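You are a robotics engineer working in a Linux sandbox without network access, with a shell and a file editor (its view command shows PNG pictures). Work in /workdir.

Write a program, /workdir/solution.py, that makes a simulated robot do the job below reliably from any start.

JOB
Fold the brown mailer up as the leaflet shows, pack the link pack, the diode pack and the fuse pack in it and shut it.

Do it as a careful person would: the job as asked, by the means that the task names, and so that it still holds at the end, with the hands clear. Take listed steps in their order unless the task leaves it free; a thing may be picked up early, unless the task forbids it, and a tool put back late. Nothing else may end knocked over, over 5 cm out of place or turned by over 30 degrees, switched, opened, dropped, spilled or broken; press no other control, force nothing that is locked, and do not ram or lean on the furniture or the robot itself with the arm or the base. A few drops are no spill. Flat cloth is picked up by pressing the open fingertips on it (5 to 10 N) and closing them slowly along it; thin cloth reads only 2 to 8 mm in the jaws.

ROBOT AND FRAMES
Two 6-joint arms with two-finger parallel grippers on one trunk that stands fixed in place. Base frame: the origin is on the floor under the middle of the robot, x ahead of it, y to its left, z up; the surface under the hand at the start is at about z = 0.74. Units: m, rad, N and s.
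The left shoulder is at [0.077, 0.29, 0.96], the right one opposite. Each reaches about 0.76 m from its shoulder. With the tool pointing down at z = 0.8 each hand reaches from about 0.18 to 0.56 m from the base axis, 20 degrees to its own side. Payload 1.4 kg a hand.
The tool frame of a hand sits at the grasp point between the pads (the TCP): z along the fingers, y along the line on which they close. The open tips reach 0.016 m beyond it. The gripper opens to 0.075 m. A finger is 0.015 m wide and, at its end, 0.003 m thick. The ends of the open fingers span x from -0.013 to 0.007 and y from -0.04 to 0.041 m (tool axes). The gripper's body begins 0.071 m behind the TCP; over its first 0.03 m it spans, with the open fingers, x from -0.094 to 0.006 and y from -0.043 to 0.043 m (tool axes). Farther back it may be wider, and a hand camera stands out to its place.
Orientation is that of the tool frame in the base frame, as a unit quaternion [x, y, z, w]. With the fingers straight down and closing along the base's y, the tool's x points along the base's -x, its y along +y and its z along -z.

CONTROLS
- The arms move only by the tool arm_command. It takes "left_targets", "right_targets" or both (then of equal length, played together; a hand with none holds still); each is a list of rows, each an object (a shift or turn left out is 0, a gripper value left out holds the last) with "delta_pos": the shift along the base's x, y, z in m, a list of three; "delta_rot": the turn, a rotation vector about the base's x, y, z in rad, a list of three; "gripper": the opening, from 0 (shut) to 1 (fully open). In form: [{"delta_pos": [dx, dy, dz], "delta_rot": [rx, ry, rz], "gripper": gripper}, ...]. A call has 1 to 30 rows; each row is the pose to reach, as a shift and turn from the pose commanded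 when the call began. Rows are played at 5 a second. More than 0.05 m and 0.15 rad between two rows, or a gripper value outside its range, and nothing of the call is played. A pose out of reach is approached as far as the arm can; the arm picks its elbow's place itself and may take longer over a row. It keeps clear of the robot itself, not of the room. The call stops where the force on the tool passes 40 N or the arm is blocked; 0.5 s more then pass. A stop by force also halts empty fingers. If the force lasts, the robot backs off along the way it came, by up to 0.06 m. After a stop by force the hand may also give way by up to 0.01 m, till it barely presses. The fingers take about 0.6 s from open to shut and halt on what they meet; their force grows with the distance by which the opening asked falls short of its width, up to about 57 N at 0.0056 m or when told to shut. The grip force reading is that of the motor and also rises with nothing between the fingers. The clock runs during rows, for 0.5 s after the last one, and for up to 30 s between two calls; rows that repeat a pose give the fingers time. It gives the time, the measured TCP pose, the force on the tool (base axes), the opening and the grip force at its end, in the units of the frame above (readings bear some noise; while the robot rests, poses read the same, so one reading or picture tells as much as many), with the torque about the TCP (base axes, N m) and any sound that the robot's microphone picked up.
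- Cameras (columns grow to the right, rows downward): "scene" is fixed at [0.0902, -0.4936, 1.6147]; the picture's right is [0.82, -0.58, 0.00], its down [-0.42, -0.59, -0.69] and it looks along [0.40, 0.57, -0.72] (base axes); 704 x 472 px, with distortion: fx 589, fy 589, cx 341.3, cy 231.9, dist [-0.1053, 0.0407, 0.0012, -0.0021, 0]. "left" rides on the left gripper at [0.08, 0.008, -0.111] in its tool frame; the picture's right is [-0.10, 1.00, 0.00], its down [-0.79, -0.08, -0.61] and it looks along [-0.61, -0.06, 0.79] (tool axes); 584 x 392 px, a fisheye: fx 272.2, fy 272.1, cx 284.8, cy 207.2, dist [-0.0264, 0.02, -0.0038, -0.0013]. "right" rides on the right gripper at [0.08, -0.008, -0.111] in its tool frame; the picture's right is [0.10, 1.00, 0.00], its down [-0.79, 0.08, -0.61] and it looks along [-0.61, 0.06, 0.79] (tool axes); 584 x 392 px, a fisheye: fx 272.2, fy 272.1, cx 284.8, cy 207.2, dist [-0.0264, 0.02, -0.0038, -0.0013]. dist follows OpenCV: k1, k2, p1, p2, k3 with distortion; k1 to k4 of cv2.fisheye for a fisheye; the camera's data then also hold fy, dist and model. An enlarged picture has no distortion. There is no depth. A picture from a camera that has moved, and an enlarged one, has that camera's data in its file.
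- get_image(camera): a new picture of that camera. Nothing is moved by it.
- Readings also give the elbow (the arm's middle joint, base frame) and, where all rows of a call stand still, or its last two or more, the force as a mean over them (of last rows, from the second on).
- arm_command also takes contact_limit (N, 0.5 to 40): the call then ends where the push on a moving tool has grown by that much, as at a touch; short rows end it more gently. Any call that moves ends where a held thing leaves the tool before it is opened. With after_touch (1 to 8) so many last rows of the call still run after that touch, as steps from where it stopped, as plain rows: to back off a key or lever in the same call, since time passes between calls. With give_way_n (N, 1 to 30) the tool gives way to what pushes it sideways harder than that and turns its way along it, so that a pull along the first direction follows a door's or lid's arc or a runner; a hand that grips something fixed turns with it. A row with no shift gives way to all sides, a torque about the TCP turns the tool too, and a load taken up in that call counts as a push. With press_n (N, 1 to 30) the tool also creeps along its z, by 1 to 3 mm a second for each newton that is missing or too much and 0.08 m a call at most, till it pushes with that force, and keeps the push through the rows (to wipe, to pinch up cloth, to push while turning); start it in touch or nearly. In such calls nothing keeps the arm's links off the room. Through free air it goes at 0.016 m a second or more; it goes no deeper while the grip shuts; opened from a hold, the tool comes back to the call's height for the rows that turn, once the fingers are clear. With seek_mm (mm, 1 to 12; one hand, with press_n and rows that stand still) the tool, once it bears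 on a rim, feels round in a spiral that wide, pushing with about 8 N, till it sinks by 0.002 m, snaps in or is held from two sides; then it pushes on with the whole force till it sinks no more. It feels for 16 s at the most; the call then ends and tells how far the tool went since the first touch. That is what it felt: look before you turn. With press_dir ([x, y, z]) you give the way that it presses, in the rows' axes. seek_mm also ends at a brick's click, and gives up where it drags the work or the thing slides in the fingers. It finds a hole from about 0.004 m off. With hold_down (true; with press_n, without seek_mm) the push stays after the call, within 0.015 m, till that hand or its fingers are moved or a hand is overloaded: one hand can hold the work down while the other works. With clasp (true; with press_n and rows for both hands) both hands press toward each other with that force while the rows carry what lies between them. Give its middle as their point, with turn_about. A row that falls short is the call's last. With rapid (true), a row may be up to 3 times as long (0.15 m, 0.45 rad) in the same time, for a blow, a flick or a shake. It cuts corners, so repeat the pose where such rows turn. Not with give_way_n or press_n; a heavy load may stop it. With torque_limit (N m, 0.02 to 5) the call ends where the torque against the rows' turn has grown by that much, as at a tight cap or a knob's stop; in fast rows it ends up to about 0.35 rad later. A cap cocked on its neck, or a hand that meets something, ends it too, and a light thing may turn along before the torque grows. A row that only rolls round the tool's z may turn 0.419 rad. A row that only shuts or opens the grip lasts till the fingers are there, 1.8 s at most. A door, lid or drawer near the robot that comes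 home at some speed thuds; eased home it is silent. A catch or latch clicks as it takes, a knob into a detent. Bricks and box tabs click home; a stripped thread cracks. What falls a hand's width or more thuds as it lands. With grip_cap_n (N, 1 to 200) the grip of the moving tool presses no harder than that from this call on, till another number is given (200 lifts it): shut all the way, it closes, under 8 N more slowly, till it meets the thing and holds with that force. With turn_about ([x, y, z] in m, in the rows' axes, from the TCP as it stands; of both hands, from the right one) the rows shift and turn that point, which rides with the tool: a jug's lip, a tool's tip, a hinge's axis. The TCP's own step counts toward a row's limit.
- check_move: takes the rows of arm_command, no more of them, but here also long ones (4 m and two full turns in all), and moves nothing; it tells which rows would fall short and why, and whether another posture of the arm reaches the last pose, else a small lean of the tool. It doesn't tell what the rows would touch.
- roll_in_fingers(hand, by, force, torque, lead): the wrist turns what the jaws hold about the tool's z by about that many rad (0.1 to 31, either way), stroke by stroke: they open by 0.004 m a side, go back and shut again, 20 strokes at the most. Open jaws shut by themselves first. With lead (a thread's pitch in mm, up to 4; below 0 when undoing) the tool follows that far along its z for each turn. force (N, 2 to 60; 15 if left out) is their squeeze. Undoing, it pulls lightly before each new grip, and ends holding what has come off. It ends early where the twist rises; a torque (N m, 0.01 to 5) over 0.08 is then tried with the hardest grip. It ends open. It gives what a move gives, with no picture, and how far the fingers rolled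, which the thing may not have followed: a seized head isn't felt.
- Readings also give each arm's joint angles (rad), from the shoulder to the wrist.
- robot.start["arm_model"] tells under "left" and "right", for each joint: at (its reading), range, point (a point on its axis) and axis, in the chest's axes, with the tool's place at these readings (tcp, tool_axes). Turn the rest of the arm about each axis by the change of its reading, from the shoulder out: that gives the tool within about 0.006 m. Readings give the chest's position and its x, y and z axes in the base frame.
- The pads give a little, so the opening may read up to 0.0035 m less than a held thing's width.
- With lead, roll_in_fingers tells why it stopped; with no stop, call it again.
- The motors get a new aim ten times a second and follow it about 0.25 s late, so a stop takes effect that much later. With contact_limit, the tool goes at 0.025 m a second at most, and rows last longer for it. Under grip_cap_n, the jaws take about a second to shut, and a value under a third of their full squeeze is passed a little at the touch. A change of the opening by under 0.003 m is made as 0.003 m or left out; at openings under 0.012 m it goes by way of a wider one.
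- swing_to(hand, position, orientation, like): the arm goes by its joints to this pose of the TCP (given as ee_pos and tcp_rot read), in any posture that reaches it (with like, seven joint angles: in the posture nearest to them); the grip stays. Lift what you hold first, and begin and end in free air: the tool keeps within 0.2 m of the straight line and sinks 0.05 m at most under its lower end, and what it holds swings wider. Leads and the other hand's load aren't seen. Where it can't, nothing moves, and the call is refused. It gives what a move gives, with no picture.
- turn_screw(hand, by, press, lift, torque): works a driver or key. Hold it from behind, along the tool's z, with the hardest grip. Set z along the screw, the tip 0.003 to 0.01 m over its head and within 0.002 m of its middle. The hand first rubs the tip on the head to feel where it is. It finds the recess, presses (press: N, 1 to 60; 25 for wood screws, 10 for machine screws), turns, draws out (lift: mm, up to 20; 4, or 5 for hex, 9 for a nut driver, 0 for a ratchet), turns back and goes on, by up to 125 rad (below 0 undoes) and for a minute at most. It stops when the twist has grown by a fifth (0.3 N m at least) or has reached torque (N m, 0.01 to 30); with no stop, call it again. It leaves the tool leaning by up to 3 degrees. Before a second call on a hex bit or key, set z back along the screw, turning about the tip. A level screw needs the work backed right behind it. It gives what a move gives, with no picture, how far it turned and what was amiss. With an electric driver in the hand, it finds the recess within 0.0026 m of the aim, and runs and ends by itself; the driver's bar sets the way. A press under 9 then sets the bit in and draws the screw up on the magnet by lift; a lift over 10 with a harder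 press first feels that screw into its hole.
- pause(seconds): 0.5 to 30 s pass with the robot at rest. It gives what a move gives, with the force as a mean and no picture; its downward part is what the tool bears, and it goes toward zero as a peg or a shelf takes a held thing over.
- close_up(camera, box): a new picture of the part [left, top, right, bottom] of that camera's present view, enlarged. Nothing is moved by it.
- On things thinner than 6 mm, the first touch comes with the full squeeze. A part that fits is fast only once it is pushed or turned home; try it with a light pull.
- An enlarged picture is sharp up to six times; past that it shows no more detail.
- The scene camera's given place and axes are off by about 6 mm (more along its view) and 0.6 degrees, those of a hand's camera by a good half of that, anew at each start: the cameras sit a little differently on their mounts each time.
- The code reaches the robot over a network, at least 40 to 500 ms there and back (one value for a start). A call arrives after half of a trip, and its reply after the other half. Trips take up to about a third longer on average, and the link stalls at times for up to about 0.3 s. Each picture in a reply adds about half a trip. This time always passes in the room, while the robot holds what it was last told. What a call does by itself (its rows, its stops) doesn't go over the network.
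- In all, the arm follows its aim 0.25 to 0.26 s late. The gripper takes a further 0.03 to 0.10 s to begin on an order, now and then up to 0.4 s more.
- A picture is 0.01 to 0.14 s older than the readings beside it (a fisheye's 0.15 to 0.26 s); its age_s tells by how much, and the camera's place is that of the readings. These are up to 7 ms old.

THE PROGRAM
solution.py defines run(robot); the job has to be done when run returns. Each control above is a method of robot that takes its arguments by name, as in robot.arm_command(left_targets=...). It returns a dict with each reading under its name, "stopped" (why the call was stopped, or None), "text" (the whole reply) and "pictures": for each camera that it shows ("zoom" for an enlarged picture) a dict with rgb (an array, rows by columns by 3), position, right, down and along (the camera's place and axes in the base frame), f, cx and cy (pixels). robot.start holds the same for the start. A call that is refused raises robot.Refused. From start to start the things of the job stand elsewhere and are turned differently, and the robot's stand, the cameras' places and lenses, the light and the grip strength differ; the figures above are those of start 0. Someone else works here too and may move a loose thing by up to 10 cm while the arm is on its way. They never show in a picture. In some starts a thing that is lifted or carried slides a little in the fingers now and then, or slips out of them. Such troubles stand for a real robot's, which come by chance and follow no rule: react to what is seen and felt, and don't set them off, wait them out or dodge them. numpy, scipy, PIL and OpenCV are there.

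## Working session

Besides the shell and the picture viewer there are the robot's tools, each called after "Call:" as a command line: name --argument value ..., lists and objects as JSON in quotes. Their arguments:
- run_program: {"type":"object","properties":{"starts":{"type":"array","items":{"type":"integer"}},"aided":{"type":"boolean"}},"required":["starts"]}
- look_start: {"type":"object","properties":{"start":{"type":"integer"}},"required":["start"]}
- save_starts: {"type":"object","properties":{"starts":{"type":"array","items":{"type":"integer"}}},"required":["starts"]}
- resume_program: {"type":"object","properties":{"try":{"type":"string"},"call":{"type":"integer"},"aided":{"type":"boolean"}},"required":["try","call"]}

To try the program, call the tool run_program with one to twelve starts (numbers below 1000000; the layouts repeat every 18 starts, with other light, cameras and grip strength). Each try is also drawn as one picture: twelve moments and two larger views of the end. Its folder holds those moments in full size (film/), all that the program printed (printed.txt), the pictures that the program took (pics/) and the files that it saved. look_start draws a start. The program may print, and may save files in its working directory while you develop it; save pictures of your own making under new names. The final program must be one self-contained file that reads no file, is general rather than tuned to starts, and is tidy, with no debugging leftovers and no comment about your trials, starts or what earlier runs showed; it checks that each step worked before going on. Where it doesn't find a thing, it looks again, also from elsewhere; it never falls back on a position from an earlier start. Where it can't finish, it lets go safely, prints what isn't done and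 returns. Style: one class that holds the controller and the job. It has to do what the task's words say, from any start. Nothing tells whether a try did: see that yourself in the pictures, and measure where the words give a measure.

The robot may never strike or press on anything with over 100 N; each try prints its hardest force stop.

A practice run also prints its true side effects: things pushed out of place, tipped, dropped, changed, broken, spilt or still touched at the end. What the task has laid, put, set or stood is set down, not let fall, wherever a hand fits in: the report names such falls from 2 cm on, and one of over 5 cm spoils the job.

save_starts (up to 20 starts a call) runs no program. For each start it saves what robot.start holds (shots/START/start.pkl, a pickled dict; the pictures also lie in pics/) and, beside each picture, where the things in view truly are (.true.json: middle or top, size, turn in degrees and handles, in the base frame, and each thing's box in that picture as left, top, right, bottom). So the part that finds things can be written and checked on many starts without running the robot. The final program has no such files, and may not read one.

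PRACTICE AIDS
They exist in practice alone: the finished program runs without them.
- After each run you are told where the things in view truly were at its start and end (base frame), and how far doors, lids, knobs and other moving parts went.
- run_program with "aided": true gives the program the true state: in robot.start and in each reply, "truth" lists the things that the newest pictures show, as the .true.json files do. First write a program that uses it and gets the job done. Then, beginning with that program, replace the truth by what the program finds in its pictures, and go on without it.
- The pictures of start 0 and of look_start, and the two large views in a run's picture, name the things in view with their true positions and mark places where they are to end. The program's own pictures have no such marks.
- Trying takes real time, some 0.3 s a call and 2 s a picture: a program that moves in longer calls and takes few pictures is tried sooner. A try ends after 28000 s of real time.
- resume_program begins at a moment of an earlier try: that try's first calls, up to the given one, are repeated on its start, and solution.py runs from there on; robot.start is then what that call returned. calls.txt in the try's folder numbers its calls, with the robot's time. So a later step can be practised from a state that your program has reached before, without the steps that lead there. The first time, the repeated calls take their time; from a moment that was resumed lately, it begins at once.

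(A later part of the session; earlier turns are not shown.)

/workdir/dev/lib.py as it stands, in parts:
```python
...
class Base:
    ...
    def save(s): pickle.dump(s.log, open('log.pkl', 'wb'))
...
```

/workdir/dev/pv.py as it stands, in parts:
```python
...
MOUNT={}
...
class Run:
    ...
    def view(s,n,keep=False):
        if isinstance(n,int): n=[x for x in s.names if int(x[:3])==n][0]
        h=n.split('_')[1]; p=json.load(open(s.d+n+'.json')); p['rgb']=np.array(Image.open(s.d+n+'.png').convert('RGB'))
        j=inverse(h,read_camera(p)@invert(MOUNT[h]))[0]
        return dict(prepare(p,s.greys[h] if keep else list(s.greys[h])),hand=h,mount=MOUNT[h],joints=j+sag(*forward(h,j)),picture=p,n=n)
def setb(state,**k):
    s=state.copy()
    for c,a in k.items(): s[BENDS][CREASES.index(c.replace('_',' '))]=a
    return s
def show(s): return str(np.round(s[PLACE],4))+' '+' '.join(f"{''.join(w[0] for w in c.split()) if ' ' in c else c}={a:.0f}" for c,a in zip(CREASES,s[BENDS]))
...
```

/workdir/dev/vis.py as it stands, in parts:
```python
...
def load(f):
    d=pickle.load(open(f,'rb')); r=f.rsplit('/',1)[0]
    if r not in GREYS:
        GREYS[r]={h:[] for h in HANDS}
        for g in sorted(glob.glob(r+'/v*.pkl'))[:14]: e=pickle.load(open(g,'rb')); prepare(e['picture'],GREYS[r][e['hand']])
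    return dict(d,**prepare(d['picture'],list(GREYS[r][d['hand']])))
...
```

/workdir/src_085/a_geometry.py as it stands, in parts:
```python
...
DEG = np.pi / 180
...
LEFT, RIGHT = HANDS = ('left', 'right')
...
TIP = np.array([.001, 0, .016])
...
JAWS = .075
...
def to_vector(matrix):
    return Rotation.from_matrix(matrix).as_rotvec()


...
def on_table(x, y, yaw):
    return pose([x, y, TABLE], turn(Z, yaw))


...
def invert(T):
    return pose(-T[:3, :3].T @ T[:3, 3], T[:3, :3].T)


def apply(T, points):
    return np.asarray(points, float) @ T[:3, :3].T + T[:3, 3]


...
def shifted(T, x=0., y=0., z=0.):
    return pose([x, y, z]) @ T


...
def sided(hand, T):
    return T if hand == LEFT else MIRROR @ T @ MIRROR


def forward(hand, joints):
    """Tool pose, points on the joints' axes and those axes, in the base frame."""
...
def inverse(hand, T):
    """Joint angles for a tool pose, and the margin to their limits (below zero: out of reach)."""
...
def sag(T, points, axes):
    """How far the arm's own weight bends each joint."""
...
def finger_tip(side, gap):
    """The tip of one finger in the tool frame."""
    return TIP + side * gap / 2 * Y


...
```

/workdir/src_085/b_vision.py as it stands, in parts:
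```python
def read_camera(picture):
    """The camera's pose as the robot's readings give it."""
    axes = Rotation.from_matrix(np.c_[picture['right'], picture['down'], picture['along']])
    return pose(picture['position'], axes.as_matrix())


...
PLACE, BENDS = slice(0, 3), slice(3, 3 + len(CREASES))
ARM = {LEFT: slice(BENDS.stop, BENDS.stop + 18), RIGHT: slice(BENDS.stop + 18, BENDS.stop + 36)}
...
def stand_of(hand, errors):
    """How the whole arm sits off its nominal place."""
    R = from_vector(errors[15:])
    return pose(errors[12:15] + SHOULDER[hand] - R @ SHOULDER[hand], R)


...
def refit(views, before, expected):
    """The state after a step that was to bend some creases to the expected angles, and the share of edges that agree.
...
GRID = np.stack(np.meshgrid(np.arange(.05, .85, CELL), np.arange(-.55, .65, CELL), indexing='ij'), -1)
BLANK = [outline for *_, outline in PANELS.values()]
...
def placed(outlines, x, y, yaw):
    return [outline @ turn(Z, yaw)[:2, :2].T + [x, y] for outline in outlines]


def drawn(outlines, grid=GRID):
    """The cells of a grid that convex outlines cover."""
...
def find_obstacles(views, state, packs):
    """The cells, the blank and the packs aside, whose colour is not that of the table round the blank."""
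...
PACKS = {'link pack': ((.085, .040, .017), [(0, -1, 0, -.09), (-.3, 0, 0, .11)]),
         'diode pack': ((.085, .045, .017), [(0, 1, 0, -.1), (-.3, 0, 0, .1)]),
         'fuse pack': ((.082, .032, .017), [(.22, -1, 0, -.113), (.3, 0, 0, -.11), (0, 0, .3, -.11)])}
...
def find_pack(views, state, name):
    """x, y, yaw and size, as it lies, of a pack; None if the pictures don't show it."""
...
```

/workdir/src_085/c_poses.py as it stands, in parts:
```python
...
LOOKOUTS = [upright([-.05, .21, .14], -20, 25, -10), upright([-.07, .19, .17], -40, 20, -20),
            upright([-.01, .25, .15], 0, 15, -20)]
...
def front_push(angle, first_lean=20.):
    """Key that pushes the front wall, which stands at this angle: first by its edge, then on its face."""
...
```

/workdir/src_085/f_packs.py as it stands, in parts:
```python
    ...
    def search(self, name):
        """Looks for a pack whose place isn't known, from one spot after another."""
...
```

View /workdir/runs/085_start149/film.png

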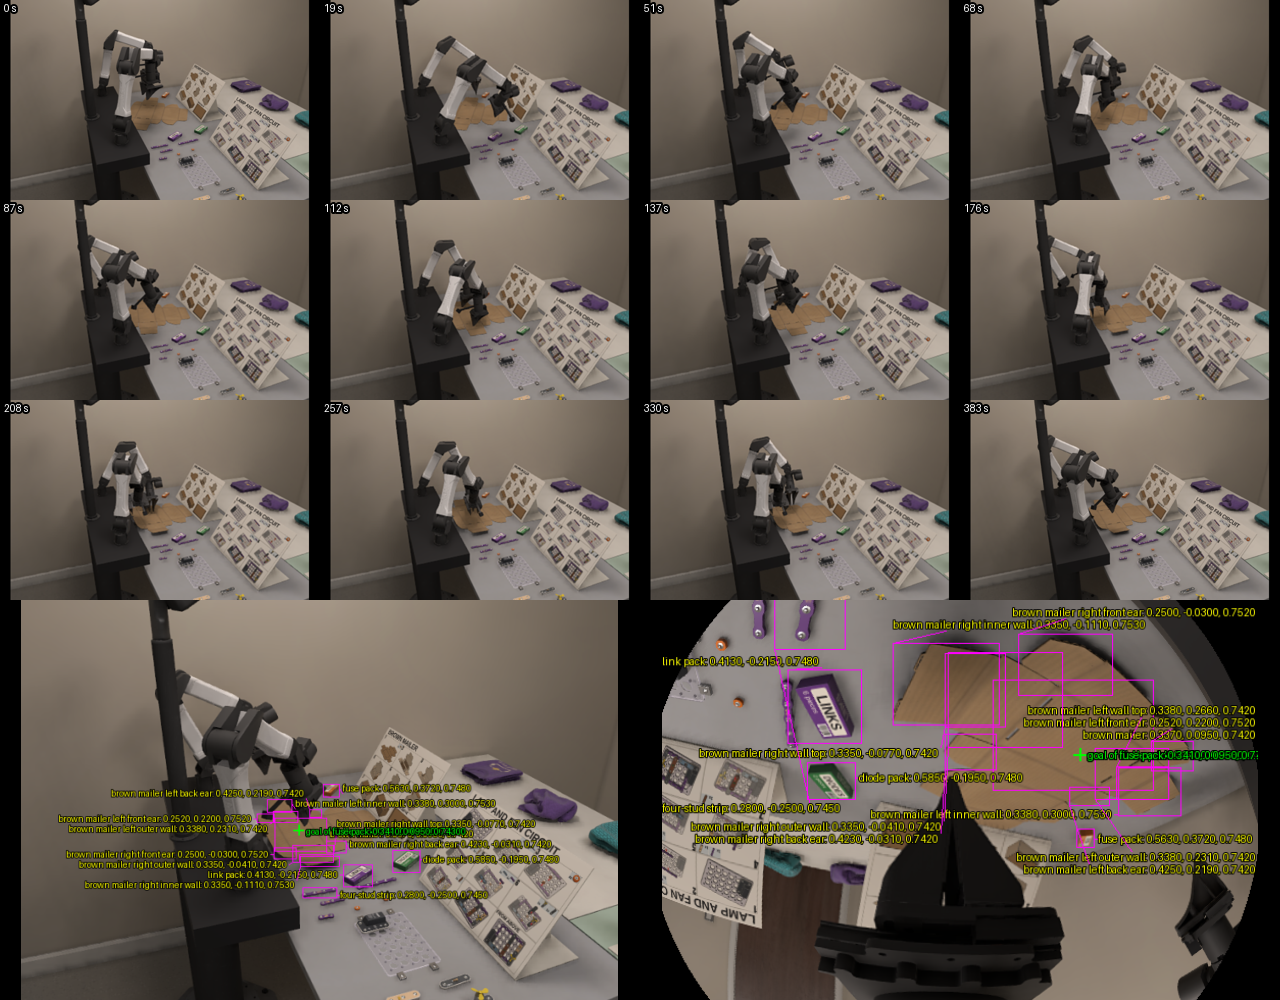

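```bash
cd /workdir; cat > /tmp/t7.py <<'EOF'
exec(open('/workdir/dev/pv.py').read())
R=Run('085_start149')
print(show(R.state))
packs=[find_pack(R.sv,R.state,n) for n in PACKS]
ob=find_obstacles(R.sv,R.state,[p for p in packs if p])
print(GRID.shape,GRID[0,0],GRID[-1,-1])
for y in np.arange(-.12,.32,.02):
    m=(ob>0)&(np.abs(GRID[...,1]-y)<.005)&(GRID[...,0]>.45)
    print(round(y,2),GRID[...,0][m].min().round(3) if m.any() else None)
img=np.zeros(ob.shape+(3,),np.uint8); img[ob>0]=(200,200,200)
for pl,c in (((.337,.095,0),(255,120,0)),):
    img[drawn(placed(BLANK,*pl))>0]+=np.array((50,30,0),np.uint8)
Image.fromarray(img).resize((img.shape[1]*3,img.shape[0]*3),0).save('/workdir/pics/m2.png')
print(R.names)
for n in R.names[-16:]:
    v=R.view(n); s=R.state.copy(); s[PLACE]=[.34,.09,0]; s=setb(s,front=19,left_inner=20,right_inner=20)
    st,a=refit([v],s,{}); print(n,round(a,2),show(st))
EOF
python3 /tmp/t7.py
```

```text
[  0.3397   0.1624 -29.8184] front=0 back=-0 lid=-0 tuck=-0 lfe=0 lbe=-0 lo=0 lt=-0 li=0 lw=0 rfe=0 rbe=0 ro=-0 rt=0 ri=0 rw=0
(200, 301, 2) [ 0.05 -0.55] [0.846 0.65 ]
-0.12 0.65
-0.1 0.63
-0.08 0.63
-0.06 0.634
-0.04 0.634
-0.02 0.634
0.0 0.634
0.02 0.634
0.04 0.634
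0.06 0.63
0.08 0.638
0.1 0.638
0.12 0.634
0.14 0.634
0.16 0.634
0.18 0.634
0.2 0.638
0.22 0.642
0.24 0.638
0.26 0.638
0.28 0.638
0.3 0.638
['002_left', '003_right', '006_left', '007_right', '009_left', '010_right', '013_left', '014_right', '017_left', '018_right', '020_left', '021_right', '024_left', '025_right', '028_right', '035_right', '039_right', '047_right', '051_left', '052_right', '065_left', '066_right', '068_left', '069_right', '081_left', '082_right', '084_left', '085_right', '096_left', '097_right', '110_left', '124_right', '139_right', '156_left', '157_right', '173_left', '174_right', '190_left', '191_right', '207_left', '208_right']
082_right 0.98 [ 0.3319  0.0975 -3.5503] front=3 back=-1 lid=-1 tuck=5 lfe=-3 lbe=-3 lo=-5 lt=-6 li=17 lw=-4 rfe=-2 rbe=-3 ro=-2 rt=-7 ri=14 rw=1
084_left 0.96 [ 0.3353  0.0971 -3.5804] front=16 back=-2 lid=1 tuck=4 lfe=4 lbe=-3 lo=-3 lt=-6 li=17 lw=-10 rfe=-1 rbe=-3 ro=-6 rt=-5 ri=16 rw=0
085_right 0.91 [ 0.3324  0.1008 -3.4498] front=17 back=-1 lid=0 tuck=-1 lfe=-1 lbe=-0 lo=-5 lt=-4 li=16 lw=1 rfe=0 rbe=0 ro=-5 rt=-4 ri=16 rw=0
096_left 0.99 [ 0.336   0.0948 -2.1964] front=2 back=1 lid=-3 tuck=5 lfe=3 lbe=-2 lo=-2 lt=-8 li=15 lw=-1 rfe=-2 rbe=-3 ro=-3 rt=-7 ri=14 rw=-0
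097_right 0.99 [ 0.3341  0.0928 -2.0991] front=3 back=-0 lid=-1 tuck=5 lfe=-3 lbe=-3 lo=-5 lt=-7 li=16 lw=-4 rfe=-2 rbe=-4 ro=-2 rt=-7 ri=14 rw=1
110_left 0.96 [ 0.3366  0.0955 -0.8885] front=8 back=1 lid=-1 tuck=1 lfe=-1 lbe=1 lo=2 lt=-1 li=19 lw=1 rfe=-2 rbe=-0 ro=-4 rt=-4 ri=16 rw=-1
124_right 0.95 [ 0.3375  0.0919 -1.6848] front=9 back=1 lid=-1 tuck=1 lfe=-3 lbe=-0 lo=1 lt=-0 li=20 lw=-0 rfe=-3 rbe=1 ro=1 rt=-0 ri=20 rw=1
139_right 1.0 [ 0.3371  0.0913 -1.5371] front=17 back=-0 lid=0 tuck=2 lfe=-0 lbe=-1 lo=0 lt=0 li=20 lw=0 rfe=0 rbe=-0 ro=-0 rt=-0 ri=20 rw=-0
156_left 1.0 [ 0.3394  0.0921 -1.5135] front=18 back=-1 lid=1 tuck=1 lfe=1 lbe=1 lo=1 lt=-1 li=19 lw=1 rfe=0 rbe=-1 ro=-1 rt=0 ri=20 rw=-1
157_right 1.0 [ 0.3369  0.0909 -1.4301] front=17 back=-0 lid=0 tuck=1 lfe=-0 lbe=-1 lo=0 lt=0 li=20 lw=-0 rfe=0 rbe=0 ro=-0 rt=-0 ri=20 rw=-0
173_left 0.99 [ 0.3402  0.0914 -1.2851] front=18 back=-1 lid=1 tuck=1 lfe=1 lbe=1 lo=1 lt=-1 li=19 lw=1 rfe=0 rbe=-1 ro=-0 rt=0 ri=20 rw=-0
174_right 1.0 [ 0.3382  0.0906 -1.2488] front=17 back=-0 lid=0 tuck=2 lfe=0 lbe=-0 lo=0 lt=-0 li=20 lw=0 rfe=0 rbe=0 ro=-1 rt=0 ri=20 rw=-0
190_left 1.0 [ 0.3406  0.0913 -1.2023] front=18 back=-1 lid=1 tuck=1 lfe=1 lbe=1 lo=1 lt=-1 li=19 lw=1 rfe=1 rbe=-1 ro=-0 rt=0 ri=20 rw=-0
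191_right 1.0 [ 0.3382  0.0903 -1.0504] front=17 back=-0 lid=0 tuck=1 lfe=-0 lbe=-1 lo=0 lt=-0 li=20 lw=-0 rfe=-0 rbe=-0 ro=-0 rt=0 ri=20 rw=-0
207_left 1.0 [ 0.3412  0.0908 -0.9905] front=18 back=-1 lid=1 tuck=1 lfe=1 lbe=1 lo=1 lt=-1 li=19 lw=1 rfe=0 rbe=-1 ro=-0 rt=0 ri=20 rw=-0
208_right 1.0 [ 0.3387  0.0899 -0.8729] front=17 back=-0 lid=0 tuck=1 lfe=-0 lbe=-1 lo=0 lt=0 li=20 lw=-0 rfe=0 rbe=-0 ro=-0 rt=-0 ri=20 rw=-0
```

```bash
cd /workdir; cat > /tmp/t8.py <<'EOF'
import glob,numpy as np
ns={}; exec(''.join(open(f).read() for f in sorted(glob.glob('/workdir/src/*.py'))),ns); globals().update(ns)
np.set_printoptions(precision=3,suppress=True,linewidth=200)
hand=RIGHT
for X0 in (.375,.35,.34,.335,.33):
    lean=np.interp(X0,[.34,.37],[2,20]); out=[]
    for name,T,gap in [('start',shifted(front_push(17,lean)[0],-.013),JAWS),('hover',shifted(front_push(17,lean)[0],-.013,0,.06),JAWS)]+[(a,*front_push(a,lean)[:2]) for a in (17,30,45,60)]:
        W=on_table(X0,.09,0)@sided(hand,T); q,m=inverse(hand,W); T2,P,A=forward(hand,q)
        Tc=forward(hand,q-sag(T2,P,A))[0]
        roots = apply(Tc, [[x, side * (gap / 2 + .026), z] for x in (.007, -.094) for side in (1, -1) for z in (-.052, -.066)])
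        out.append(f'{name}: m{m:.2f} over {1000*np.minimum(.1665-roots[:,0],.9-roots[:,2]).max():.1f}')
        if name=='start': print(X0,'tips',apply(W,finger_tip(-1,gap)),apply(W,finger_tip(1,gap)),'root',roots[np.argmin(roots[:,0])])
    print('   ',' | '.join(out))
EOF
python3 /tmp/t8.py
```

```text
0.375 tips [0.317 0.027 0.774] [0.247 0.034 0.75 ] root [0.188 0.077 0.86 ]
    start: m0.70 over -21.8 | hover: m0.76 over -21.7 | 17: m0.73 over -34.9 | 30: m0.74 over -41.7 | 45: m0.76 over -51.7 | 60: m0.80 over -65.0
0.35 tips [0.294 0.031 0.759] [0.219 0.034 0.749] root [0.181 0.075 0.869]
    start: m0.76 over -14.3 | hover: m0.82 over -17.4 | 17: m0.79 over -27.4 | 30: m0.75 over -26.6 | 45: m0.72 over -29.0 | 60: m0.74 over -39.8
0.34 tips [0.283 0.034 0.751] [0.208 0.034 0.749] root [0.18  0.074 0.872]
    start: m0.80 over -13.6 | hover: m0.86 over -14.9 | 17: m0.83 over -26.7 | 30: m0.77 over -21.7 | 45: m0.71 over -20.1 | 60: m0.72 over -29.8
0.335 tips [0.278 0.034 0.751] [0.203 0.034 0.749] root [0.175 0.074 0.872]
    start: m0.78 over -8.6 | hover: m0.85 over -9.9 | 17: m0.82 over -21.7 | 30: m0.76 over -16.7 | 45: m0.70 over -15.1 | 60: m0.71 over -24.7
0.33 tips [0.273 0.034 0.751] [0.198 0.034 0.749] root [0.17  0.074 0.872]
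    start: m0.77 over -3.6 | hover: m0.83 over -4.9 | 17: m0.81 over -16.7 | 30: m0.74 over -11.7 | 45: m0.69 over -10.1 | 60: m0.70 over -19.7
```

```bash
cd /workdir; cat dev/harness.py; cat dev/lg.py; ls runs | grep -E "^08[0-3]"| tr '\n' ' '
```

```text
# ======================================================================= development harness
import pickle, time, traceback, sys, base64, zlib
TRUE = {'front wall': 'front', 'back wall': 'back', 'lid': 'lid', 'tuck flap': 'tuck'}
for _h in HANDS:
    TRUE.update({f'{_h} {a}': f'{_h} {b}' for a, b in {'front ear': 'front ear', 'back ear': 'back ear', 'outer wall': 'outer', 'wall top': 'top', 'inner wall': 'inner', 'lid wing': 'wing'}.items()})
ABBR = {c: (''.join(w[0] for w in c.split()) if ' ' in c else c) for c in CREASES}
LOG = open('log.txt', 'a')
def log(*a): print(*a, file=LOG, flush=True)
def mm(v): return '(' + ','.join(f'{1000 * x:.0f}' for x in v) + ')'
class Link:
    def __init__(s, robot):
        s.robot, s.n, s.truth, s.when, s.pic, s.tt, s.t = robot, 0, {}, {}, None, 0, 0; s.note(robot.start); s.start, s.Refused = robot.start, robot.Refused
    def note(s, r):
        s.t = r.get('t', s.t)
        for t in r.get('truth') or []: n = t['name'].replace('brown mailer ', ''); s.truth[n] = t; s.when[n] = s.n
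    def __getattr__(s, k):
        f = getattr(s.robot, k)
        def call(**kw):
            s.n += 1; r = f(**kw); s.note(r)
            if k == 'arm_command':
                odd = [l for l in r['text'].split('\n') if not re.match(r"right joints|left joints|stops so far", l) and not re.match(r'(t|(left|right)_[a-z_ ]+|chest [a-z]+|heard|truth[a-z ]*):', l) and l.strip()]
                if odd or r['stopped']: log('  TEXT', s.n, r['stopped'] and r['stopped'][:90], [l[:200] for l in odd[:3]])
            if k == 'get_image': s.pic = r['pictures'][kw['camera']]
            return r
        return call
class Dbg(Job):
    G = None; nv = 0; step = ''; depth = 0; flags = ()
    def angles(s, age=0): L = s.robot; return {c: L.truth[n]['now'] for n, c in TRUE.items() if n in L.truth and L.when[n] >= L.n - age}
    def raw_true(s): m = s.robot.truth['brown mailer']; return on_table(*m['centre'][:2], m['yaw'] + 90) @ pose([-.0012, 0, 0])
    def true_frame(s): return s.G @ s.raw_true()
    def aided(s): return 'brown mailer' in s.robot.truth and s.G is not None
    def state_text(s):
        if not s.aided(): return ''
        d = place_of(invert(s.mailer()) @ s.true_frame()); tilt = s.robot.truth['brown mailer'].get('tilt')
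        moved = ''; seen = s.__dict__.setdefault('packseen', {})
        for n in PACKS:
            t = s.robot.truth.get(n)
            if t and n in seen and np.linalg.norm(np.subtract(t['centre'], seen[n])) > .003: moved += f" [{n[:4]}{mm(t['centre'])}{t['yaw']:.0f},{t.get('tilt')}]"
            if t and (n not in seen or moved): seen[n] = t['centre']
        return moved + f' box{mm(d[:2])}{d[2]:.0f}' + (f' tilt{tilt}' if tilt else '') + ' ' + ' '.join(f'{ABBR[c]}={a:.0f}' for c, a in s.angles().items() if abs(a) > .5)
    def move(s, keys, *a, **k):
        f = sys._getframe(1)
        while f.f_code.co_name in ('travel', 'move'): f = f.f_back
        try: Job.move(s, keys, *a, **k); stop = ''
        except RuntimeError as e: stop = ' STOP ' + str(e)[:160]; raise
        finally:
            txt = ' '.join(f"{h[0].upper()}{mm(s.tip(h))}e{mm(s.tip(h) - apply(s.aimed(h), TIP))}g{1000 * s.gap(h):.1f}f{np.round(np.array(s.reading[h + '_contact_force']) @ s.own_axes(h)).astype(int).tolist()}".replace(' ', '') for h in keys)
            heard = re.search(r'heard: [^\n]*', s.reading['text'])
            log(f"  {s.robot.n} t{s.robot.t:.0f} {f.f_code.co_name} {txt}{s.state_text()}{' ' + heard[0] if heard else ''}{locals().get('stop', ' CRASH')}")
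    def view(s, h):
        v = Job.view(s, h); s.nv += 1; v['n'] = s.nv; L = s.robot
        pickle.dump(dict({k: v[k] for k in ('hand', 'mount', 'joints', 'n')}, picture=L.pic, truth=dict(L.truth), angles=s.angles(10 ** 6), fresh=s.angles(), state=s.state.copy(), G=s.G, step=s.step, call=L.n,
                         arms={h: s.true_joints(h) for h in HANDS}, gaps={h: s.gap(h) for h in HANDS}), open(f'v{s.nv:03d}.pkl', 'wb'))
        return v
    def survey(s):
        Job.survey(s)
        if 'brown mailer' in s.robot.truth: s.G = s.mailer() @ invert(s.raw_true())
        log('  survey', np.round(s.state[PLACE], 3), {n: p and np.round(p[:3], 3).tolist() for n, p in s.packs.items()})
        pickle.dump(dict(state=s.state, obstacles=s.obstacles, walls=s.walls, packs=s.packs, G=s.G), open('survey.pkl', 'wb'))
    def choose_site(s): Job.choose_site(s); log('  site', np.round(place_of(s.site), 3))
    def slide(s, name, *a):
        log('  slide', name, np.round(s.packs[name][:3], 3), a[0], np.round(a[2], 3)); Job.slide(s, name, *a); s.pack_text(name)
    def pack_text(s, name):
        t = s.robot.truth.get(name); p = s.packs[name]
        log('  pack', name, p and np.round(p[:3], 3), 'true', t and s.aided() and (np.round(apply(s.G, t['centre']), 3), t['yaw'], t.get('tilt'), mm(apply(invert(s.raw_true()), t['centre']))))
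    def hover(s, hand, name, *a): T = Job.hover(s, hand, name, *a); s.pack_text(name); return T
    def carry(s, hand, name, *a): Job.carry(s, hand, name, *a); s.pack_text(name)
    def locate(s, views, expected, *a, **k):
        before = s.state.copy(); t0 = time.process_time(); err = None
        err = not Job.locate(s, views, expected, *a, **k)
        pickle.dump(dict(views=[v['n'] for v in views], expected=expected, before=before, after=s.state.copy(), step=s.step), open(f'loc{views[0]["n"]:03d}.pkl', 'wb'))
        txt = f'  LOC v{views[0]["n"]} {np.round(s.state[PLACE], 3)} {time.process_time() - t0:.1f}s {s.agreement:.2f}' + (f' ERR {err}' if err else '')
        if s.aided():
            d = place_of(invert(s.mailer()) @ s.true_frame()); A = s.angles(len(views)); bad = np.hypot(*d[:2]) > .004 or abs(d[2]) > 1.6
            txt += f' off{mm(d[:2])}{d[2]:.1f}' + (' BAD' if bad else '') + ' ' + ' '.join(f'{ABBR[c]}={a:.0f}/{s.bend(c):.0f}' + '!' * int(abs(a - s.bend(c)) > 6) for c, a in A.items() if abs(a - s.bend(c)) > 3 or c in expected)
            if HELP:
                err = None
                if bad: s.state[PLACE] = place_of(s.true_frame())
                for c, a in A.items():
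                    if abs(a - s.bend(c)) > 6: s.state[BENDS][CREASES.index(c)] = a
                s.frame = s.mailer()
        else: txt += ' ' + ' '.join(f'{ABBR[c]}={s.bend(c):.0f}' for c in CREASES if abs(s.bend(c)) > 3)
        log(txt)
        return not err
    def look(s, *hands, **k):
        Job.look(s, *hands, **k)
        if EXTRA:
            for h in hands: EXTRA(s, h)
    def steps(s):
        return [(name, (i, name), *call) for i, (name, *call) in enumerate(Job.steps(s)) if FIRST <= i <= LAST]
    def persist(s, tag, *a):
        i, name = tag; s.step = name; L = s.robot; log(f'== {i} {name} call {L.n} t {L.t:.0f}')
        pickle.dump(dict(job={k: v for k, v in s.__dict__.items() if k != 'robot'} | {'reading': {k: v for k, v in s.reading.items() if k not in ('pictures', 'truth', 'arm_model')}}, link=(L.n, L.truth, L.when), i=i), open(f'state{i:02d}.pkl', 'wb'))
        Job.persist(s, *a)
    def recover(s, e): log('  RECOVER', sys.exc_info()[1]); Job.recover(s, e)
def run(robot):
    link = Link(robot)
    if STATE:
        j = Dbg.__new__(Dbg); j.__dict__.update(STATE['job']); j.robot = link; link.n, link.truth, link.when = STATE['link']
    else: j = Dbg(link)
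    try: MAIN(j)
    except Exception: log(traceback.format_exc()); print(traceback.format_exc()[-600:])
    log('END', j.step, link.n, link.t, j.state_text()); print('END', j.step, link.n, round(link.t), j.state_text())
STATE, FIRST, LAST, HELP, EXTRA, MAIN = None, 0, 99, False, None, lambda j: j.run()
"""lg.py RUN from to [first_line last_line] [all]: compact log; angles only when changed"""
import sys,re,glob
run,a,b=sys.argv[1],int(sys.argv[2]),int(sys.argv[3]); rest=[x for x in sys.argv[4:] if x!='all']; every='all' in sys.argv
on=False; seen={}; box=None; out=[]
for l in open((glob.glob(f'/workdir/runs/{run}/log.txt') or glob.glob(f'/workdir/runs/{run}*/log.txt'))[0]):
    l=l.rstrip()
    if l.startswith('== '): on=a<=int(l.split()[1])<=b
    if 'MISFIT' in l and not every or re.search(r"TEXT \d+ None \['stops so far",l): continue
    m=re.match(r'\s+(\d+) t\d+ (\w+) (.*?)( box\(\S+)( tilt\d+)?(.*)',l)
    if m:
        if m[2] in('rest','survey') and not every: continue
        tail=re.sub(r' \w+=-?\d+','',m[6]); A={k:int(v) for k,v in re.findall(r' (\w+)=(-?\d+)',m[6])}
        ch=''.join(f' {k}={v}' for k,v in A.items() if abs(v-seen.get(k,0))>=2); seen.update({k:v for k,v in A.items() if abs(v-seen.get(k,0))>=2})
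        bx=m[4]+(m[5] or ''); l=f"{m[1]} {m[2]} {re.sub(r'g([0-9]{2})[.][0-9]',lambda x:'g'+x[1],m[3])}{bx if bx!=box else ''}{ch}{tail[:70]}"; box=bx
    elif 'TEXT' in l: l=re.sub(r'stopped in |the force on the tool passed its limit|; the commanded pose.*','',l.split('[')[0] if 'None' not in l else l)[:130]
    if on: out.append(l.strip()[:210])
print('\n'.join(out[int(rest[0]):int(rest[1])] if rest else out))
080_start41 080_start46 080_start49 080_start53 080_start56 080_start58 080_start60 080_start61 080_start65 080_start66 080_start68 080_start69 081_start73 081_start74 081_start75 081_start76 081_start77 081_start78 081_start79 081_start81 081_start82 081_start84 081_start85 081_start89 082_start108 082_start114 082_start115 082_start116 082_start118 082_start119 082_start120 082_start121 082_start122 082_start123 082_start124 082_start125 083_start127 083_start128 083_start129 083_start130 083_start131 083_start132 083_start133 083_start135 083_start136 083_start138 083_start139 083_start143 
```

```bash
cd /workdir; python3 dev/lg.py 083_start131 5 6 | cut -c1-230
```

```text
== 5 lift the front wall call 86 t 142
87 pinch_up R(-89,63,50)e(2,3,4)g75f[-3,4,1] box(-1,-1)-0
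88 pinch_up R(-90,63,18)e(1,3,5)g75f[0,0,2]
89 pinch_up R(-89,67,6)e(1,7,0)g74f[-1,0,16]
90 pinch_up R(-89,69,3)e(1,2,1)g74f[1,-4,6]
91 pinch_up R(-87,71,2)e(0,3,1)g68f[-5,0,13]
92 pinch_up R(-89,70,5)e(-2,2,-1)g67f[-6,0,15] front=6
93 pinch_up R(-57,71,3)e(19,4,-24)g0.6f[-3,0,10] box(-1,-2)-0 front=10
94 pinch_up R(-84,67,70)e(2,-0,7)g75f[0,2,-3] box(2,-4)1
LOC v29 [ 0.337  0.09  -0.821] 0.2s 1.00 off(1,-1)0.0
99 pinch_up R(-92,62,49)e(-2,2,3)g74f[-3,6,1] box(1,-1)0
100 pinch_up R(-93,61,18)e(-3,1,4)g74f[1,0,3]
101 pinch_up R(-93,64,6)e(-2,4,-0)g74f[-1,1,15]
102 pinch_up R(-91,66,3)e(2,1,1)g74f[1,-5,6]
103 pinch_up R(-88,69,1)e(0,5,-0)g64f[-6,1,18] box(-0,-1)0
104 pinch_up R(-90,66,4)e(-2,2,-2)g63f[-5,2,16] front=15
105 pinch_up R(-79,65,23)e(-0,1,-3)g60f[-8,2,18] front=54
106 pinch_up R(-88,61,71)e(2,-3,7)g75f[0,1,-4] front=24
LOC v30 [ 0.338  0.089 -1.05 ] 0.3s 1.00 off(-1,0)0.2
== 6 raise the front wall call 110 t 198
111 raise_front R(-94,60,72)e(-0,4,2)g75f[-2,5,0] L(36,47,59)e(-4,2,-4)g22f[-4,1,0] box(-1,0)0
112 pin L(26,48,-2)e(-14,3,-5)g21f[-2,2,32]
113 raise_front R(-95,59,13)e(-1,3,3)g75f[0,0,3] box(-1,-1)0
114 raise_front R(-8,53,51)e(2,-2,5)g45f[-7,2,2] front=120
115 raise_front R(4,53,41)e(3,-2,4)g44f[-7,4,6] front=136 lfe=-2 rfe=-2
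116 raise_front R(7,54,34)e(-2,-1,7)g44f[-4,5,12] front=143 lfe=-15 rfe=-15
117 raise_front R(9,54,33)e(0,-1,6)g44f[-5,5,15] front=145 lfe=-22 rfe=-22
119 raise_front R(-56,74,110)e(4,-3,12)g44f[2,-5,0] front=88 lfe=-14 rfe=-14
120 unpin L(30,48,89)e(3,-1,2)g22f[0,-1,-4]
LOC v31 [ 0.338  0.089 -0.828] 0.5s 0.99 off(-1,-1)0.0 lfe=-14/-14 rfe=-14/-14
```

```bash
cd /workdir; cat > /tmp/t9.py <<'EOF'
import re,glob
for f in sorted(glob.glob('/workdir/runs/0[78]*/log.txt')):
    L=open(f).read().split('\n'); 
    try: i=[k for k,l in enumerate(L) if l.startswith('== 6')][0]
    except: continue
    j=([k for k,l in enumerate(L) if l.startswith('== 7')]+[len(L)])[0]
    loc=[l for l in L[:i] if 'LOC' in l]
    if not loc: continue
    x=float(re.search(r'\[\s*([-\d.]+)',loc[-1])[1])
    rows=[l for l in L[i:j] if 'raise_front' in l]
    n=sum('L(' in l for l in rows)
    if x<.352 or n>1:
        print(f.split('/')[3],x,'tries',n,' | '.join(re.search(r'R\S+?g',l)[0]+str((re.search(r'front=(\d+)',l) or [0,''])[1]) for l in rows[1:3]))
EOF
python3 /tmp/t9.py
```

```text
071_start12 0.375 tries 2 R(-95,59,21)e(-2,-0,-1)g17 | R(-83,57,24)e(0,0,0)g18
071_start5 0.336 tries 1 R(-94,56,8)e(0,0,-2)g17 | R(-9,51,47)e(2,-4,2)g118
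075_start1 0.334 tries 1 R(-98,61,6)e(-4,5,-4)g17 | R(-14,58,44)e(-4,3,-2)g113
075_start6 0.343 tries 1 R(-95,57,10)e(-2,1,-1)g18 | R(-11,52,46)e(-0,-3,1)g115
076_start22 0.349 tries 1 R(-94,56,13)e(-1,-1,-1)g18 | R(-8,51,47)e(2,-4,1)g121
076_start24 0.344 tries 1 R(-97,56,10)e(-3,-0,-1)g18 | R(-10,53,47)e(0,-2,1)g117
076_start26 0.339 tries 1 R(-99,55,11)e(-5,-1,1)g18 | R(-11,53,48)e(-0,-2,3)g116
077_start37 0.337 tries 1 R(-97,57,8)e(-3,1,-2)g17 | R(-10,53,45)e(0,-2,-1)g119
077_start41 0.336 tries 1 R(-97,58,6)e(-3,2,-5)g17 | R(-9,56,43)e(1,1,-3)g120
077_start42 0.346 tries 1 R(-95,58,9)e(-1,1,-4)g19 | R(-10,52,45)e(-0,-3,-1)g115
077_start44 0.349 tries 1 R(-95,59,11)e(-2,2,-3)g17 | R(-12,53,45)e(-2,-2,-0)g117
080_start41 0.339 tries 1 R(-98,57,6)e(-4,1,-4)g17 | R(-11,54,43)e(-1,-1,-2)g118
080_start60 0.34 tries 1 R(-99,57,7)e(-4,1,-3)g17 | R(-14,55,46)e(-3,0,0)g109
080_start69 0.335 tries 1 R(-96,57,7)e(-2,1,-3)g18 | R(-9,52,45)e(1,-3,-0)g119
081_start73 0.334 tries 1 R(-97,55,8)e(-3,-1,-2)g17 | R(-12,55,44)e(-2,-0,-1)g118
081_start76 0.347 tries 1 R(-96,57,11)e(-2,1,-2)g18 | R(-12,52,46)e(-1,-3,0)g117
081_start77 0.332 tries 1 R(-93,56,5)e(2,0,-5)g16 | R(-11,53,45)e(-0,-2,-1)g116
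081_start78 0.341 tries 1 R(-95,56,8)e(-1,0,-2)g18 | R(-11,53,46)e(-1,-2,1)g115
082_start114 0.344 tries 1 R(-96,57,10)e(-2,1,-2)g18 | R(-13,53,46)e(-2,-2,1)g113
082_start115 0.379 tries 2 R(-95,60,19)e(-2,0,-3)g19 | R(-82,56,25)e(0,0,0)g20
082_start116 0.346 tries 1 R(-94,59,10)e(-0,2,-3)g17 | R(-11,54,46)e(-1,-1,0)g117
082_start123 0.338 tries 1 R(-97,57,7)e(-3,1,-3)g18 | R(-6,51,47)e(4,-4,1)g120
083_start127 0.337 tries 1 R(-95,58,8)e(-1,2,-3)g18 | R(-12,53,45)e(-1,-2,-1)g116
083_start131 0.338 tries 1 R(-95,59,13)e(-1,3,3)g24 | R(-8,53,51)e(2,-2,5)g120
083_start132 0.341 tries 1 R(-95,58,8)e(-1,1,-3)g18 | R(-12,53,46)e(-1,-2,1)g113
083_start135 0.371 tries 2 R(-95,60,18)e(-2,1,-3)g18 | R(-84,58,21)e(0,0,0)g20
```

```bash
cd /workdir; diff src_083/g_fold.py src_084/g_fold.py; ls runs/085_start149/film runs/085_start167/film; python3 - <<'EOF'
import re
for r in ('085_start149','085_start167','085_start159','085_start163','085_start157','084_start145'):
    L=[l.split() for l in open(f'/workdir/runs/{r}/calls.txt') if l[0].isdigit()]
    for i,l in enumerate(L):
        if l[3]=='pause' and i<200 and 10<float(l[1])-float(L[i-1][1])<11.5: print(r,l[1],[round(float(L[k][1])-float(L[k-1][1]),1) for k in range(i-7,i+4)])
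EOF
```

```text
92c92
<         self.pin(LEFT, holder, 25, .0225)
---
>         self.pin(LEFT, holder, 22, .0225)
97c97,98
<             self.move({RIGHT: (front_push(angle)[0], .045, force * min(1, 13 / np.linalg.norm(force)))}, .006, hold=1)
---
>             force *= min(1, 13 / np.linalg.norm(force))
>             self.move({RIGHT: (front_push(angle)[0], .045, force)}, step=.006, hold=1)
301c302,303
<         start, lead = shifted(start, y=.011 + .0001 * heading * (heading > 30)), self.hold_lead
---
>         clearance = .0125 + .0025 * self.attempt + .0001 * heading * (heading > 30)
>         start, lead = shifted(start, y=clearance), self.hold_lead
305c307
<         self.move({hand: creeping(start)}, step=.02)
---
>         self.move({hand: creeping(shifted(start, y=np.clip(self.lag(hand)[1], -.002, .006)))}, step=.02)
312c314,315
<         self.move({hand: [flap_face_push(76, 130, .042, 30, .06, 1.2), flap_face_push(88, 152, .043, 26, JAWS, 1.3)]}, .01)
---
>         self.move({hand: [flap_face_push(76, 130, .042, 30, .06, 1.2), flap_face_push(88, 152, .043, 26, JAWS, 1.3)]},
>                   step=.01)
406c409,410
<         T = panel('front', front=self.bend('front')) @ invert(panel('front', front=90)) @ FRONT_HOLD
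---
>         front = 89 if self.is_braced() else self.bend('front')
>         T = panel('front', front=front) @ invert(panel('front', front=90)) @ FRONT_HOLD
runs/085_start149/film:
00_0s.png
01_19s.png
02_51s.png
03_68s.png
04_87s.png
05_112s.png
06_137s.png
07_176s.png
08_208s.png
09_257s.png
10_330s.png
11_383s.png

runs/085_start167/film:
00_0s.png
01_26s.png
02_50s.png
03_72s.png
04_98s.png
05_126s.png
06_148s.png
07_188s.png
08_237s.png
09_300s.png
10_356s.png
11_427s.png
085_start149 229.1 [3.5, 3.0, 2.0, 5.0, 1.4, 1.4, 1.0, 10.7, 3.0, 2.8, 3.4]
085_start149 271.0 [3.7, 3.1, 2.0, 4.8, 1.4, 1.5, 1.0, 10.6, 2.8, 2.8, 3.5]
085_start149 312.7 [3.7, 3.0, 2.0, 4.8, 1.5, 1.4, 1.0, 10.6, 2.8, 2.9, 3.4]
085_start149 354.4 [3.6, 3.1, 2.0, 4.8, 1.5, 1.4, 1.0, 10.6, 2.8, 2.9, 3.4]
085_start167 277.0 [3.8, 3.0, 2.1, 5.0, 1.4, 1.4, 1.0, 10.6, 2.9, 2.8, 3.5]
085_start167 318.9 [3.6, 3.1, 2.0, 4.9, 1.4, 1.4, 1.1, 10.6, 2.8, 2.8, 3.5]
085_start167 356.2 [3.6, 3.0, 2.0, 4.9, 1.4, 1.4, 1.0, 10.6, 2.9, 2.8, 3.5]
085_start167 398.3 [3.9, 3.0, 2.1, 4.9, 1.4, 1.4, 1.1, 10.6, 2.9, 2.9, 3.4]
085_start159 187.2 [3.5, 3.0, 2.1, 4.8, 1.4, 2.0, 1.0, 10.6, 3.0, 2.9, 3.4]
085_start163 209.6 [3.4, 3.0, 1.9, 4.8, 1.4, 1.4, 1.2, 10.5, 3.0, 2.8, 3.4]
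085_start157 258.7 [3.9, 3.2, 2.2, 4.9, 1.7, 1.6, 1.3, 10.8, 3.3, 3.1, 3.8]
084_start145 223.7 [3.6, 3.2, 2.4, 5.1, 1.7, 1.6, 1.1, 10.9, 3.2, 3.0, 3.6]
```

```bash
cd /workdir; python3 - <<'EOF'
from PIL import Image
fs=['085_start149/film/08_208s','085_start149/film/09_257s','085_start149/film/10_330s','085_start167/film/09_300s','085_start167/film/10_356s','085_start167/film/08_237s']
ims=[Image.open(f'runs/{f}.png').convert('RGB') for f in fs]; print(ims[0].size)
W,H=ims[0].size
out=Image.new('RGB',(1500,1000))
for i,im in enumerate(ims):
    out.paste(im.crop((int(.3*W),int(.36*H),int(.3*W)+170,int(.36*H)+170)).resize((500,500),Image.LANCZOS),(500*(i%3),500*(i//3)))
out.save('pics/m1.png')
EOF
sed -n 114,140p runs/085_start149/calls.txt | tr '\n' ';'
```

```text
(640, 400)
114 204.6 s arm_command;115 207.6 s arm_command;116 209.6 s arm_command;117 214.6 s arm_command;118 216.0 s arm_command;119 217.4 s arm_command;120 218.4 s arm_command;121 229.1 s pause;122 232.1 s arm_command;123 234.9 s arm_command;124 238.3 s arm_command;125 240.4 s arm_command;126 242.6 s arm_command;127 242.7 s get_image;128 242.9 s get_image;129 246.6 s arm_command;130 249.7 s arm_command;131 251.7 s arm_command;132 256.5 s arm_command;133 257.9 s arm_command;134 259.4 s arm_command;135 260.4 s arm_command;136 271.0 s pause;137 273.8 s arm_command;138 276.6 s arm_command;139 280.1 s arm_command;140 282.1 s arm_command;
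```

View /workdir/pics/m1.png

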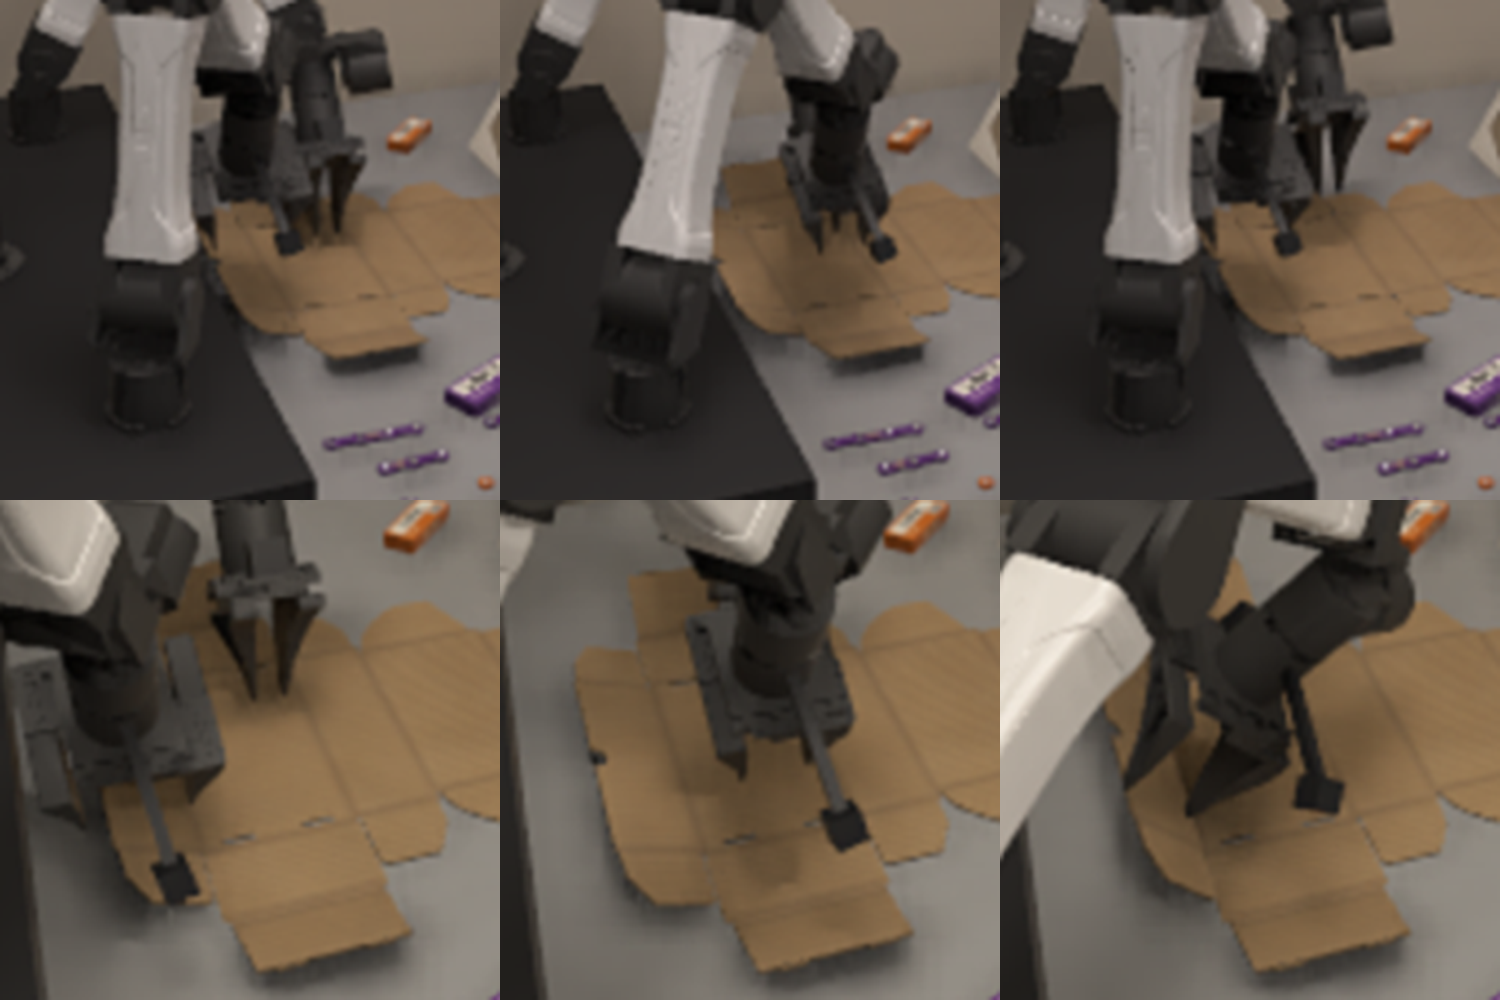

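```bash
cd /workdir; cat > /tmp/t10.py <<'EOF'
exec(open('/workdir/dev/pv.py').read())
import sys
for run,site in (('085_start149',(.34,.09)),('085_start167',(.34,.09)),('085_start159',(.34,.05))):
    R=Run(run); print(run,show(R.state)[:30],'arm',np.round(R.state[ARM['right']],3))
    for n in R.names[14:48]:
        p=json.load(open(R.d+n+'.json')); h=n.split('_')[1]
        j=inverse(h,read_camera(p)@invert(MOUNT[h]))[0]; tj=j+sag(*forward(h,j))+R.state[ARM[h]][:6]
        T=stand_of(h,R.state[ARM[h]])@forward(h,tj)[0]
        L=sided(h,invert(on_table(*site,0))@T); e=apply(L,TIP)-apply(LOOKOUTS[0],TIP)
        if np.linalg.norm(e)<.045 and abs(e[2])<.02: print('  ',n,np.round(1000*e),np.round(to_vector(L[:3,:3]@LOOKOUTS[0][:3,:3].T)/DEG,1))
EOF
python3 /tmp/t10.py
```

```text
085_start149 [  0.3397   0.1624 -29.8184] f arm [ 0.002 -0.008  0.    -0.03   0.029 -0.008  0.     0.001 -0.001 -0.002  0.003  0.002 -0.005  0.    -0.003 -0.005 -0.007  0.   ]Traceback (most recent call last):
  File "/tmp/t10.py", line 9, in <module>
    L=sided(h,invert(on_table(*site,0))@T); e=apply(L,TIP)-apply(LOOKOUTS[0],TIP)
                                                                 ^^^^^^^^
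NameError: name 'LOOKOUTS' is not defined
```

```bash
cd /workdir; head -12 dev/vis.py; sed -i 's/^import sys/import sys; exec(open("\/workdir\/src\/c_poses.py").read())/' /tmp/t10.py; python3 /tmp/t10.py
```

```text
import sys,glob,pickle,time
exec(open('/workdir/src/a_geometry.py').read()); exec(open('/workdir/src/b_vision.py').read())
from PIL import Image
np.set_printoptions(precision=4,suppress=True,linewidth=200)
def load(f):
    d=pickle.load(open(f,'rb')); r=f.rsplit('/',1)[0]
    if r not in GREYS:
        GREYS[r]={h:[] for h in HANDS}
        for g in sorted(glob.glob(r+'/v*.pkl'))[:14]: e=pickle.load(open(g,'rb')); prepare(e['picture'],GREYS[r][e['hand']])
    return dict(d,**prepare(d['picture'],list(GREYS[r][d['hand']])))
GREYS={}
def truth(views,name='brown mailer'):
085_start149 [  0.3397   0.1624 -29.8184] f arm [ 0.002 -0.008  0.    -0.03   0.029 -0.008  0.     0.001 -0.001 -0.002  0.003  0.002 -0.005  0.    -0.003 -0.005 -0.007  0.   ]
   065_left [-0.  1.  3.] [ 0.6 -0.   0.1]
   066_right [-1.  0.  2.] [ 0.4 -0.1 -0.2]
   081_left [-0.  2.  3.] [ 0.1 -0.4 -0.2]
   082_right [-1. -0.  3.] [ 0.1 -0.  -0. ]
   096_left [3. 2. 5.] [ 0.2 -1.  -0.2]
   097_right [-1.  1.  2.] [ 0.3 -0.1 -0.1]
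   110_left [-1.  0.  4.] [ 0.1 -0.3 -0.1]
   124_right [-1.  0.  2.] [ 0.2 -0.3 -0.1]
   139_right [2. 1. 2.] [-0.2 -0.1  0.4]
   156_left [0. 3. 3.] [ 0.7 -0.4  0.3]
   157_right [-4.  3. -2.] [ 0.4  0.2 -0.2]
   173_left [1. 2. 3.] [ 0.7 -0.3  0.1]
   174_right [-1.  0.  1.] [ 0.3 -0.1 -0. ]
   190_left [2. 3. 4.] [ 0.5 -0.8  0.3]
   191_right [-1.  2.  2.] [ 0.3 -0.3  0.1]
   207_left [1. 3. 4.] [ 0.5 -0.7  0.3]
   208_right [-2. -1.  2.] [ 0.  -0.2 -0.1]
085_start167 [  0.3398   0.1622 -29.7695] f arm [ 0.002 -0.01   0.    -0.03   0.03  -0.006  0.     0.001  0.     0.002  0.004  0.003 -0.004 -0.    -0.003 -0.006 -0.006  0.   ]
   061_left [0. 1. 2.] [0.5 0.2 0.4]
   062_right [-2. -2.  2.] [ 0.1  0.  -0.1]
   077_left [1. 1. 2.] [-0.   0.1  0.4]
   078_right [-1. -0.  1.] [ 0.1 -0.3 -0.2]
   093_left [1. 0. 2.] [-0.1  0.1  0.5]
   094_right [-2. -1.  0.] [ 0.1 -0.1 -0.2]
   107_left [0. 0. 2.] [0.  0.1 0.2]
   120_left [1. 1. 2.] [-0.2  0.1  0.3]
   134_right [-3. -1.  3.] [-0.2 -0.  -0.3]
   148_right [-3. -2.  1.] [ 0.3 -0.1 -0.3]
   162_right [-2. -1.  2.] [ 0.1 -0.1 -0.3]
   179_left [-0.  3.  2.] [0.4 0.1 0.6]
   180_right [-3. -1.  2.] [ 0.1  0.1 -0.2]
   194_left [-0.  3.  2.] [0.6 0.3 0.7]
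   195_right [-3.  1.  8.] [-0.5 -0.8  0.1]
   211_left [-0.  1.  2.] [0.4 0.3 0.6]
   212_right [-2. -0.  3.] [ 0.2  0.1 -0.1]
   228_left [2. 2. 2.] [0.5 0.2 0.7]
   229_right [-4. -1.  4.] [ 0.2 -0.1  0.2]
085_start159 [0.3369 0.0452 9.055 ] front=0 arm [ 0.006 -0.004 -0.001 -0.053  0.022 -0.006 -0.     0.    -0.002 -0.005 -0.001 -0.001 -0.009 -0.    -0.001 -0.002 -0.013  0.   ]
   061_left [ 3. 34.  3.] [ 0.1 -1.2 -0.1]
   062_right [  3. -35.   3.] [-0.2 -0.8  0. ]
   074_left [ 2. 34.  5.] [-0.1 -1.2  0.1]
   075_right [  3. -32.   4.] [-0.3 -0.9  0.7]
   088_left [ 0. 34.  5.] [ 0.  -1.1  0.1]
   101_right [  1. -36.   3.] [-0.6 -0.8 -0.4]
   114_right [  3. -35.   5.] [-0.4 -1.   0.4]
   129_left [ 1. 36.  4.] [ 0.3 -0.8  0.3]
   130_right [  0. -34.   3.] [-0.2 -0.6  0.1]
   151_left [ 3. 36.  5.] [ 0.3 -1.5  0.4]
   159_right [  1. -36.   3.] [-0.6 -0.8 -0.2]
```

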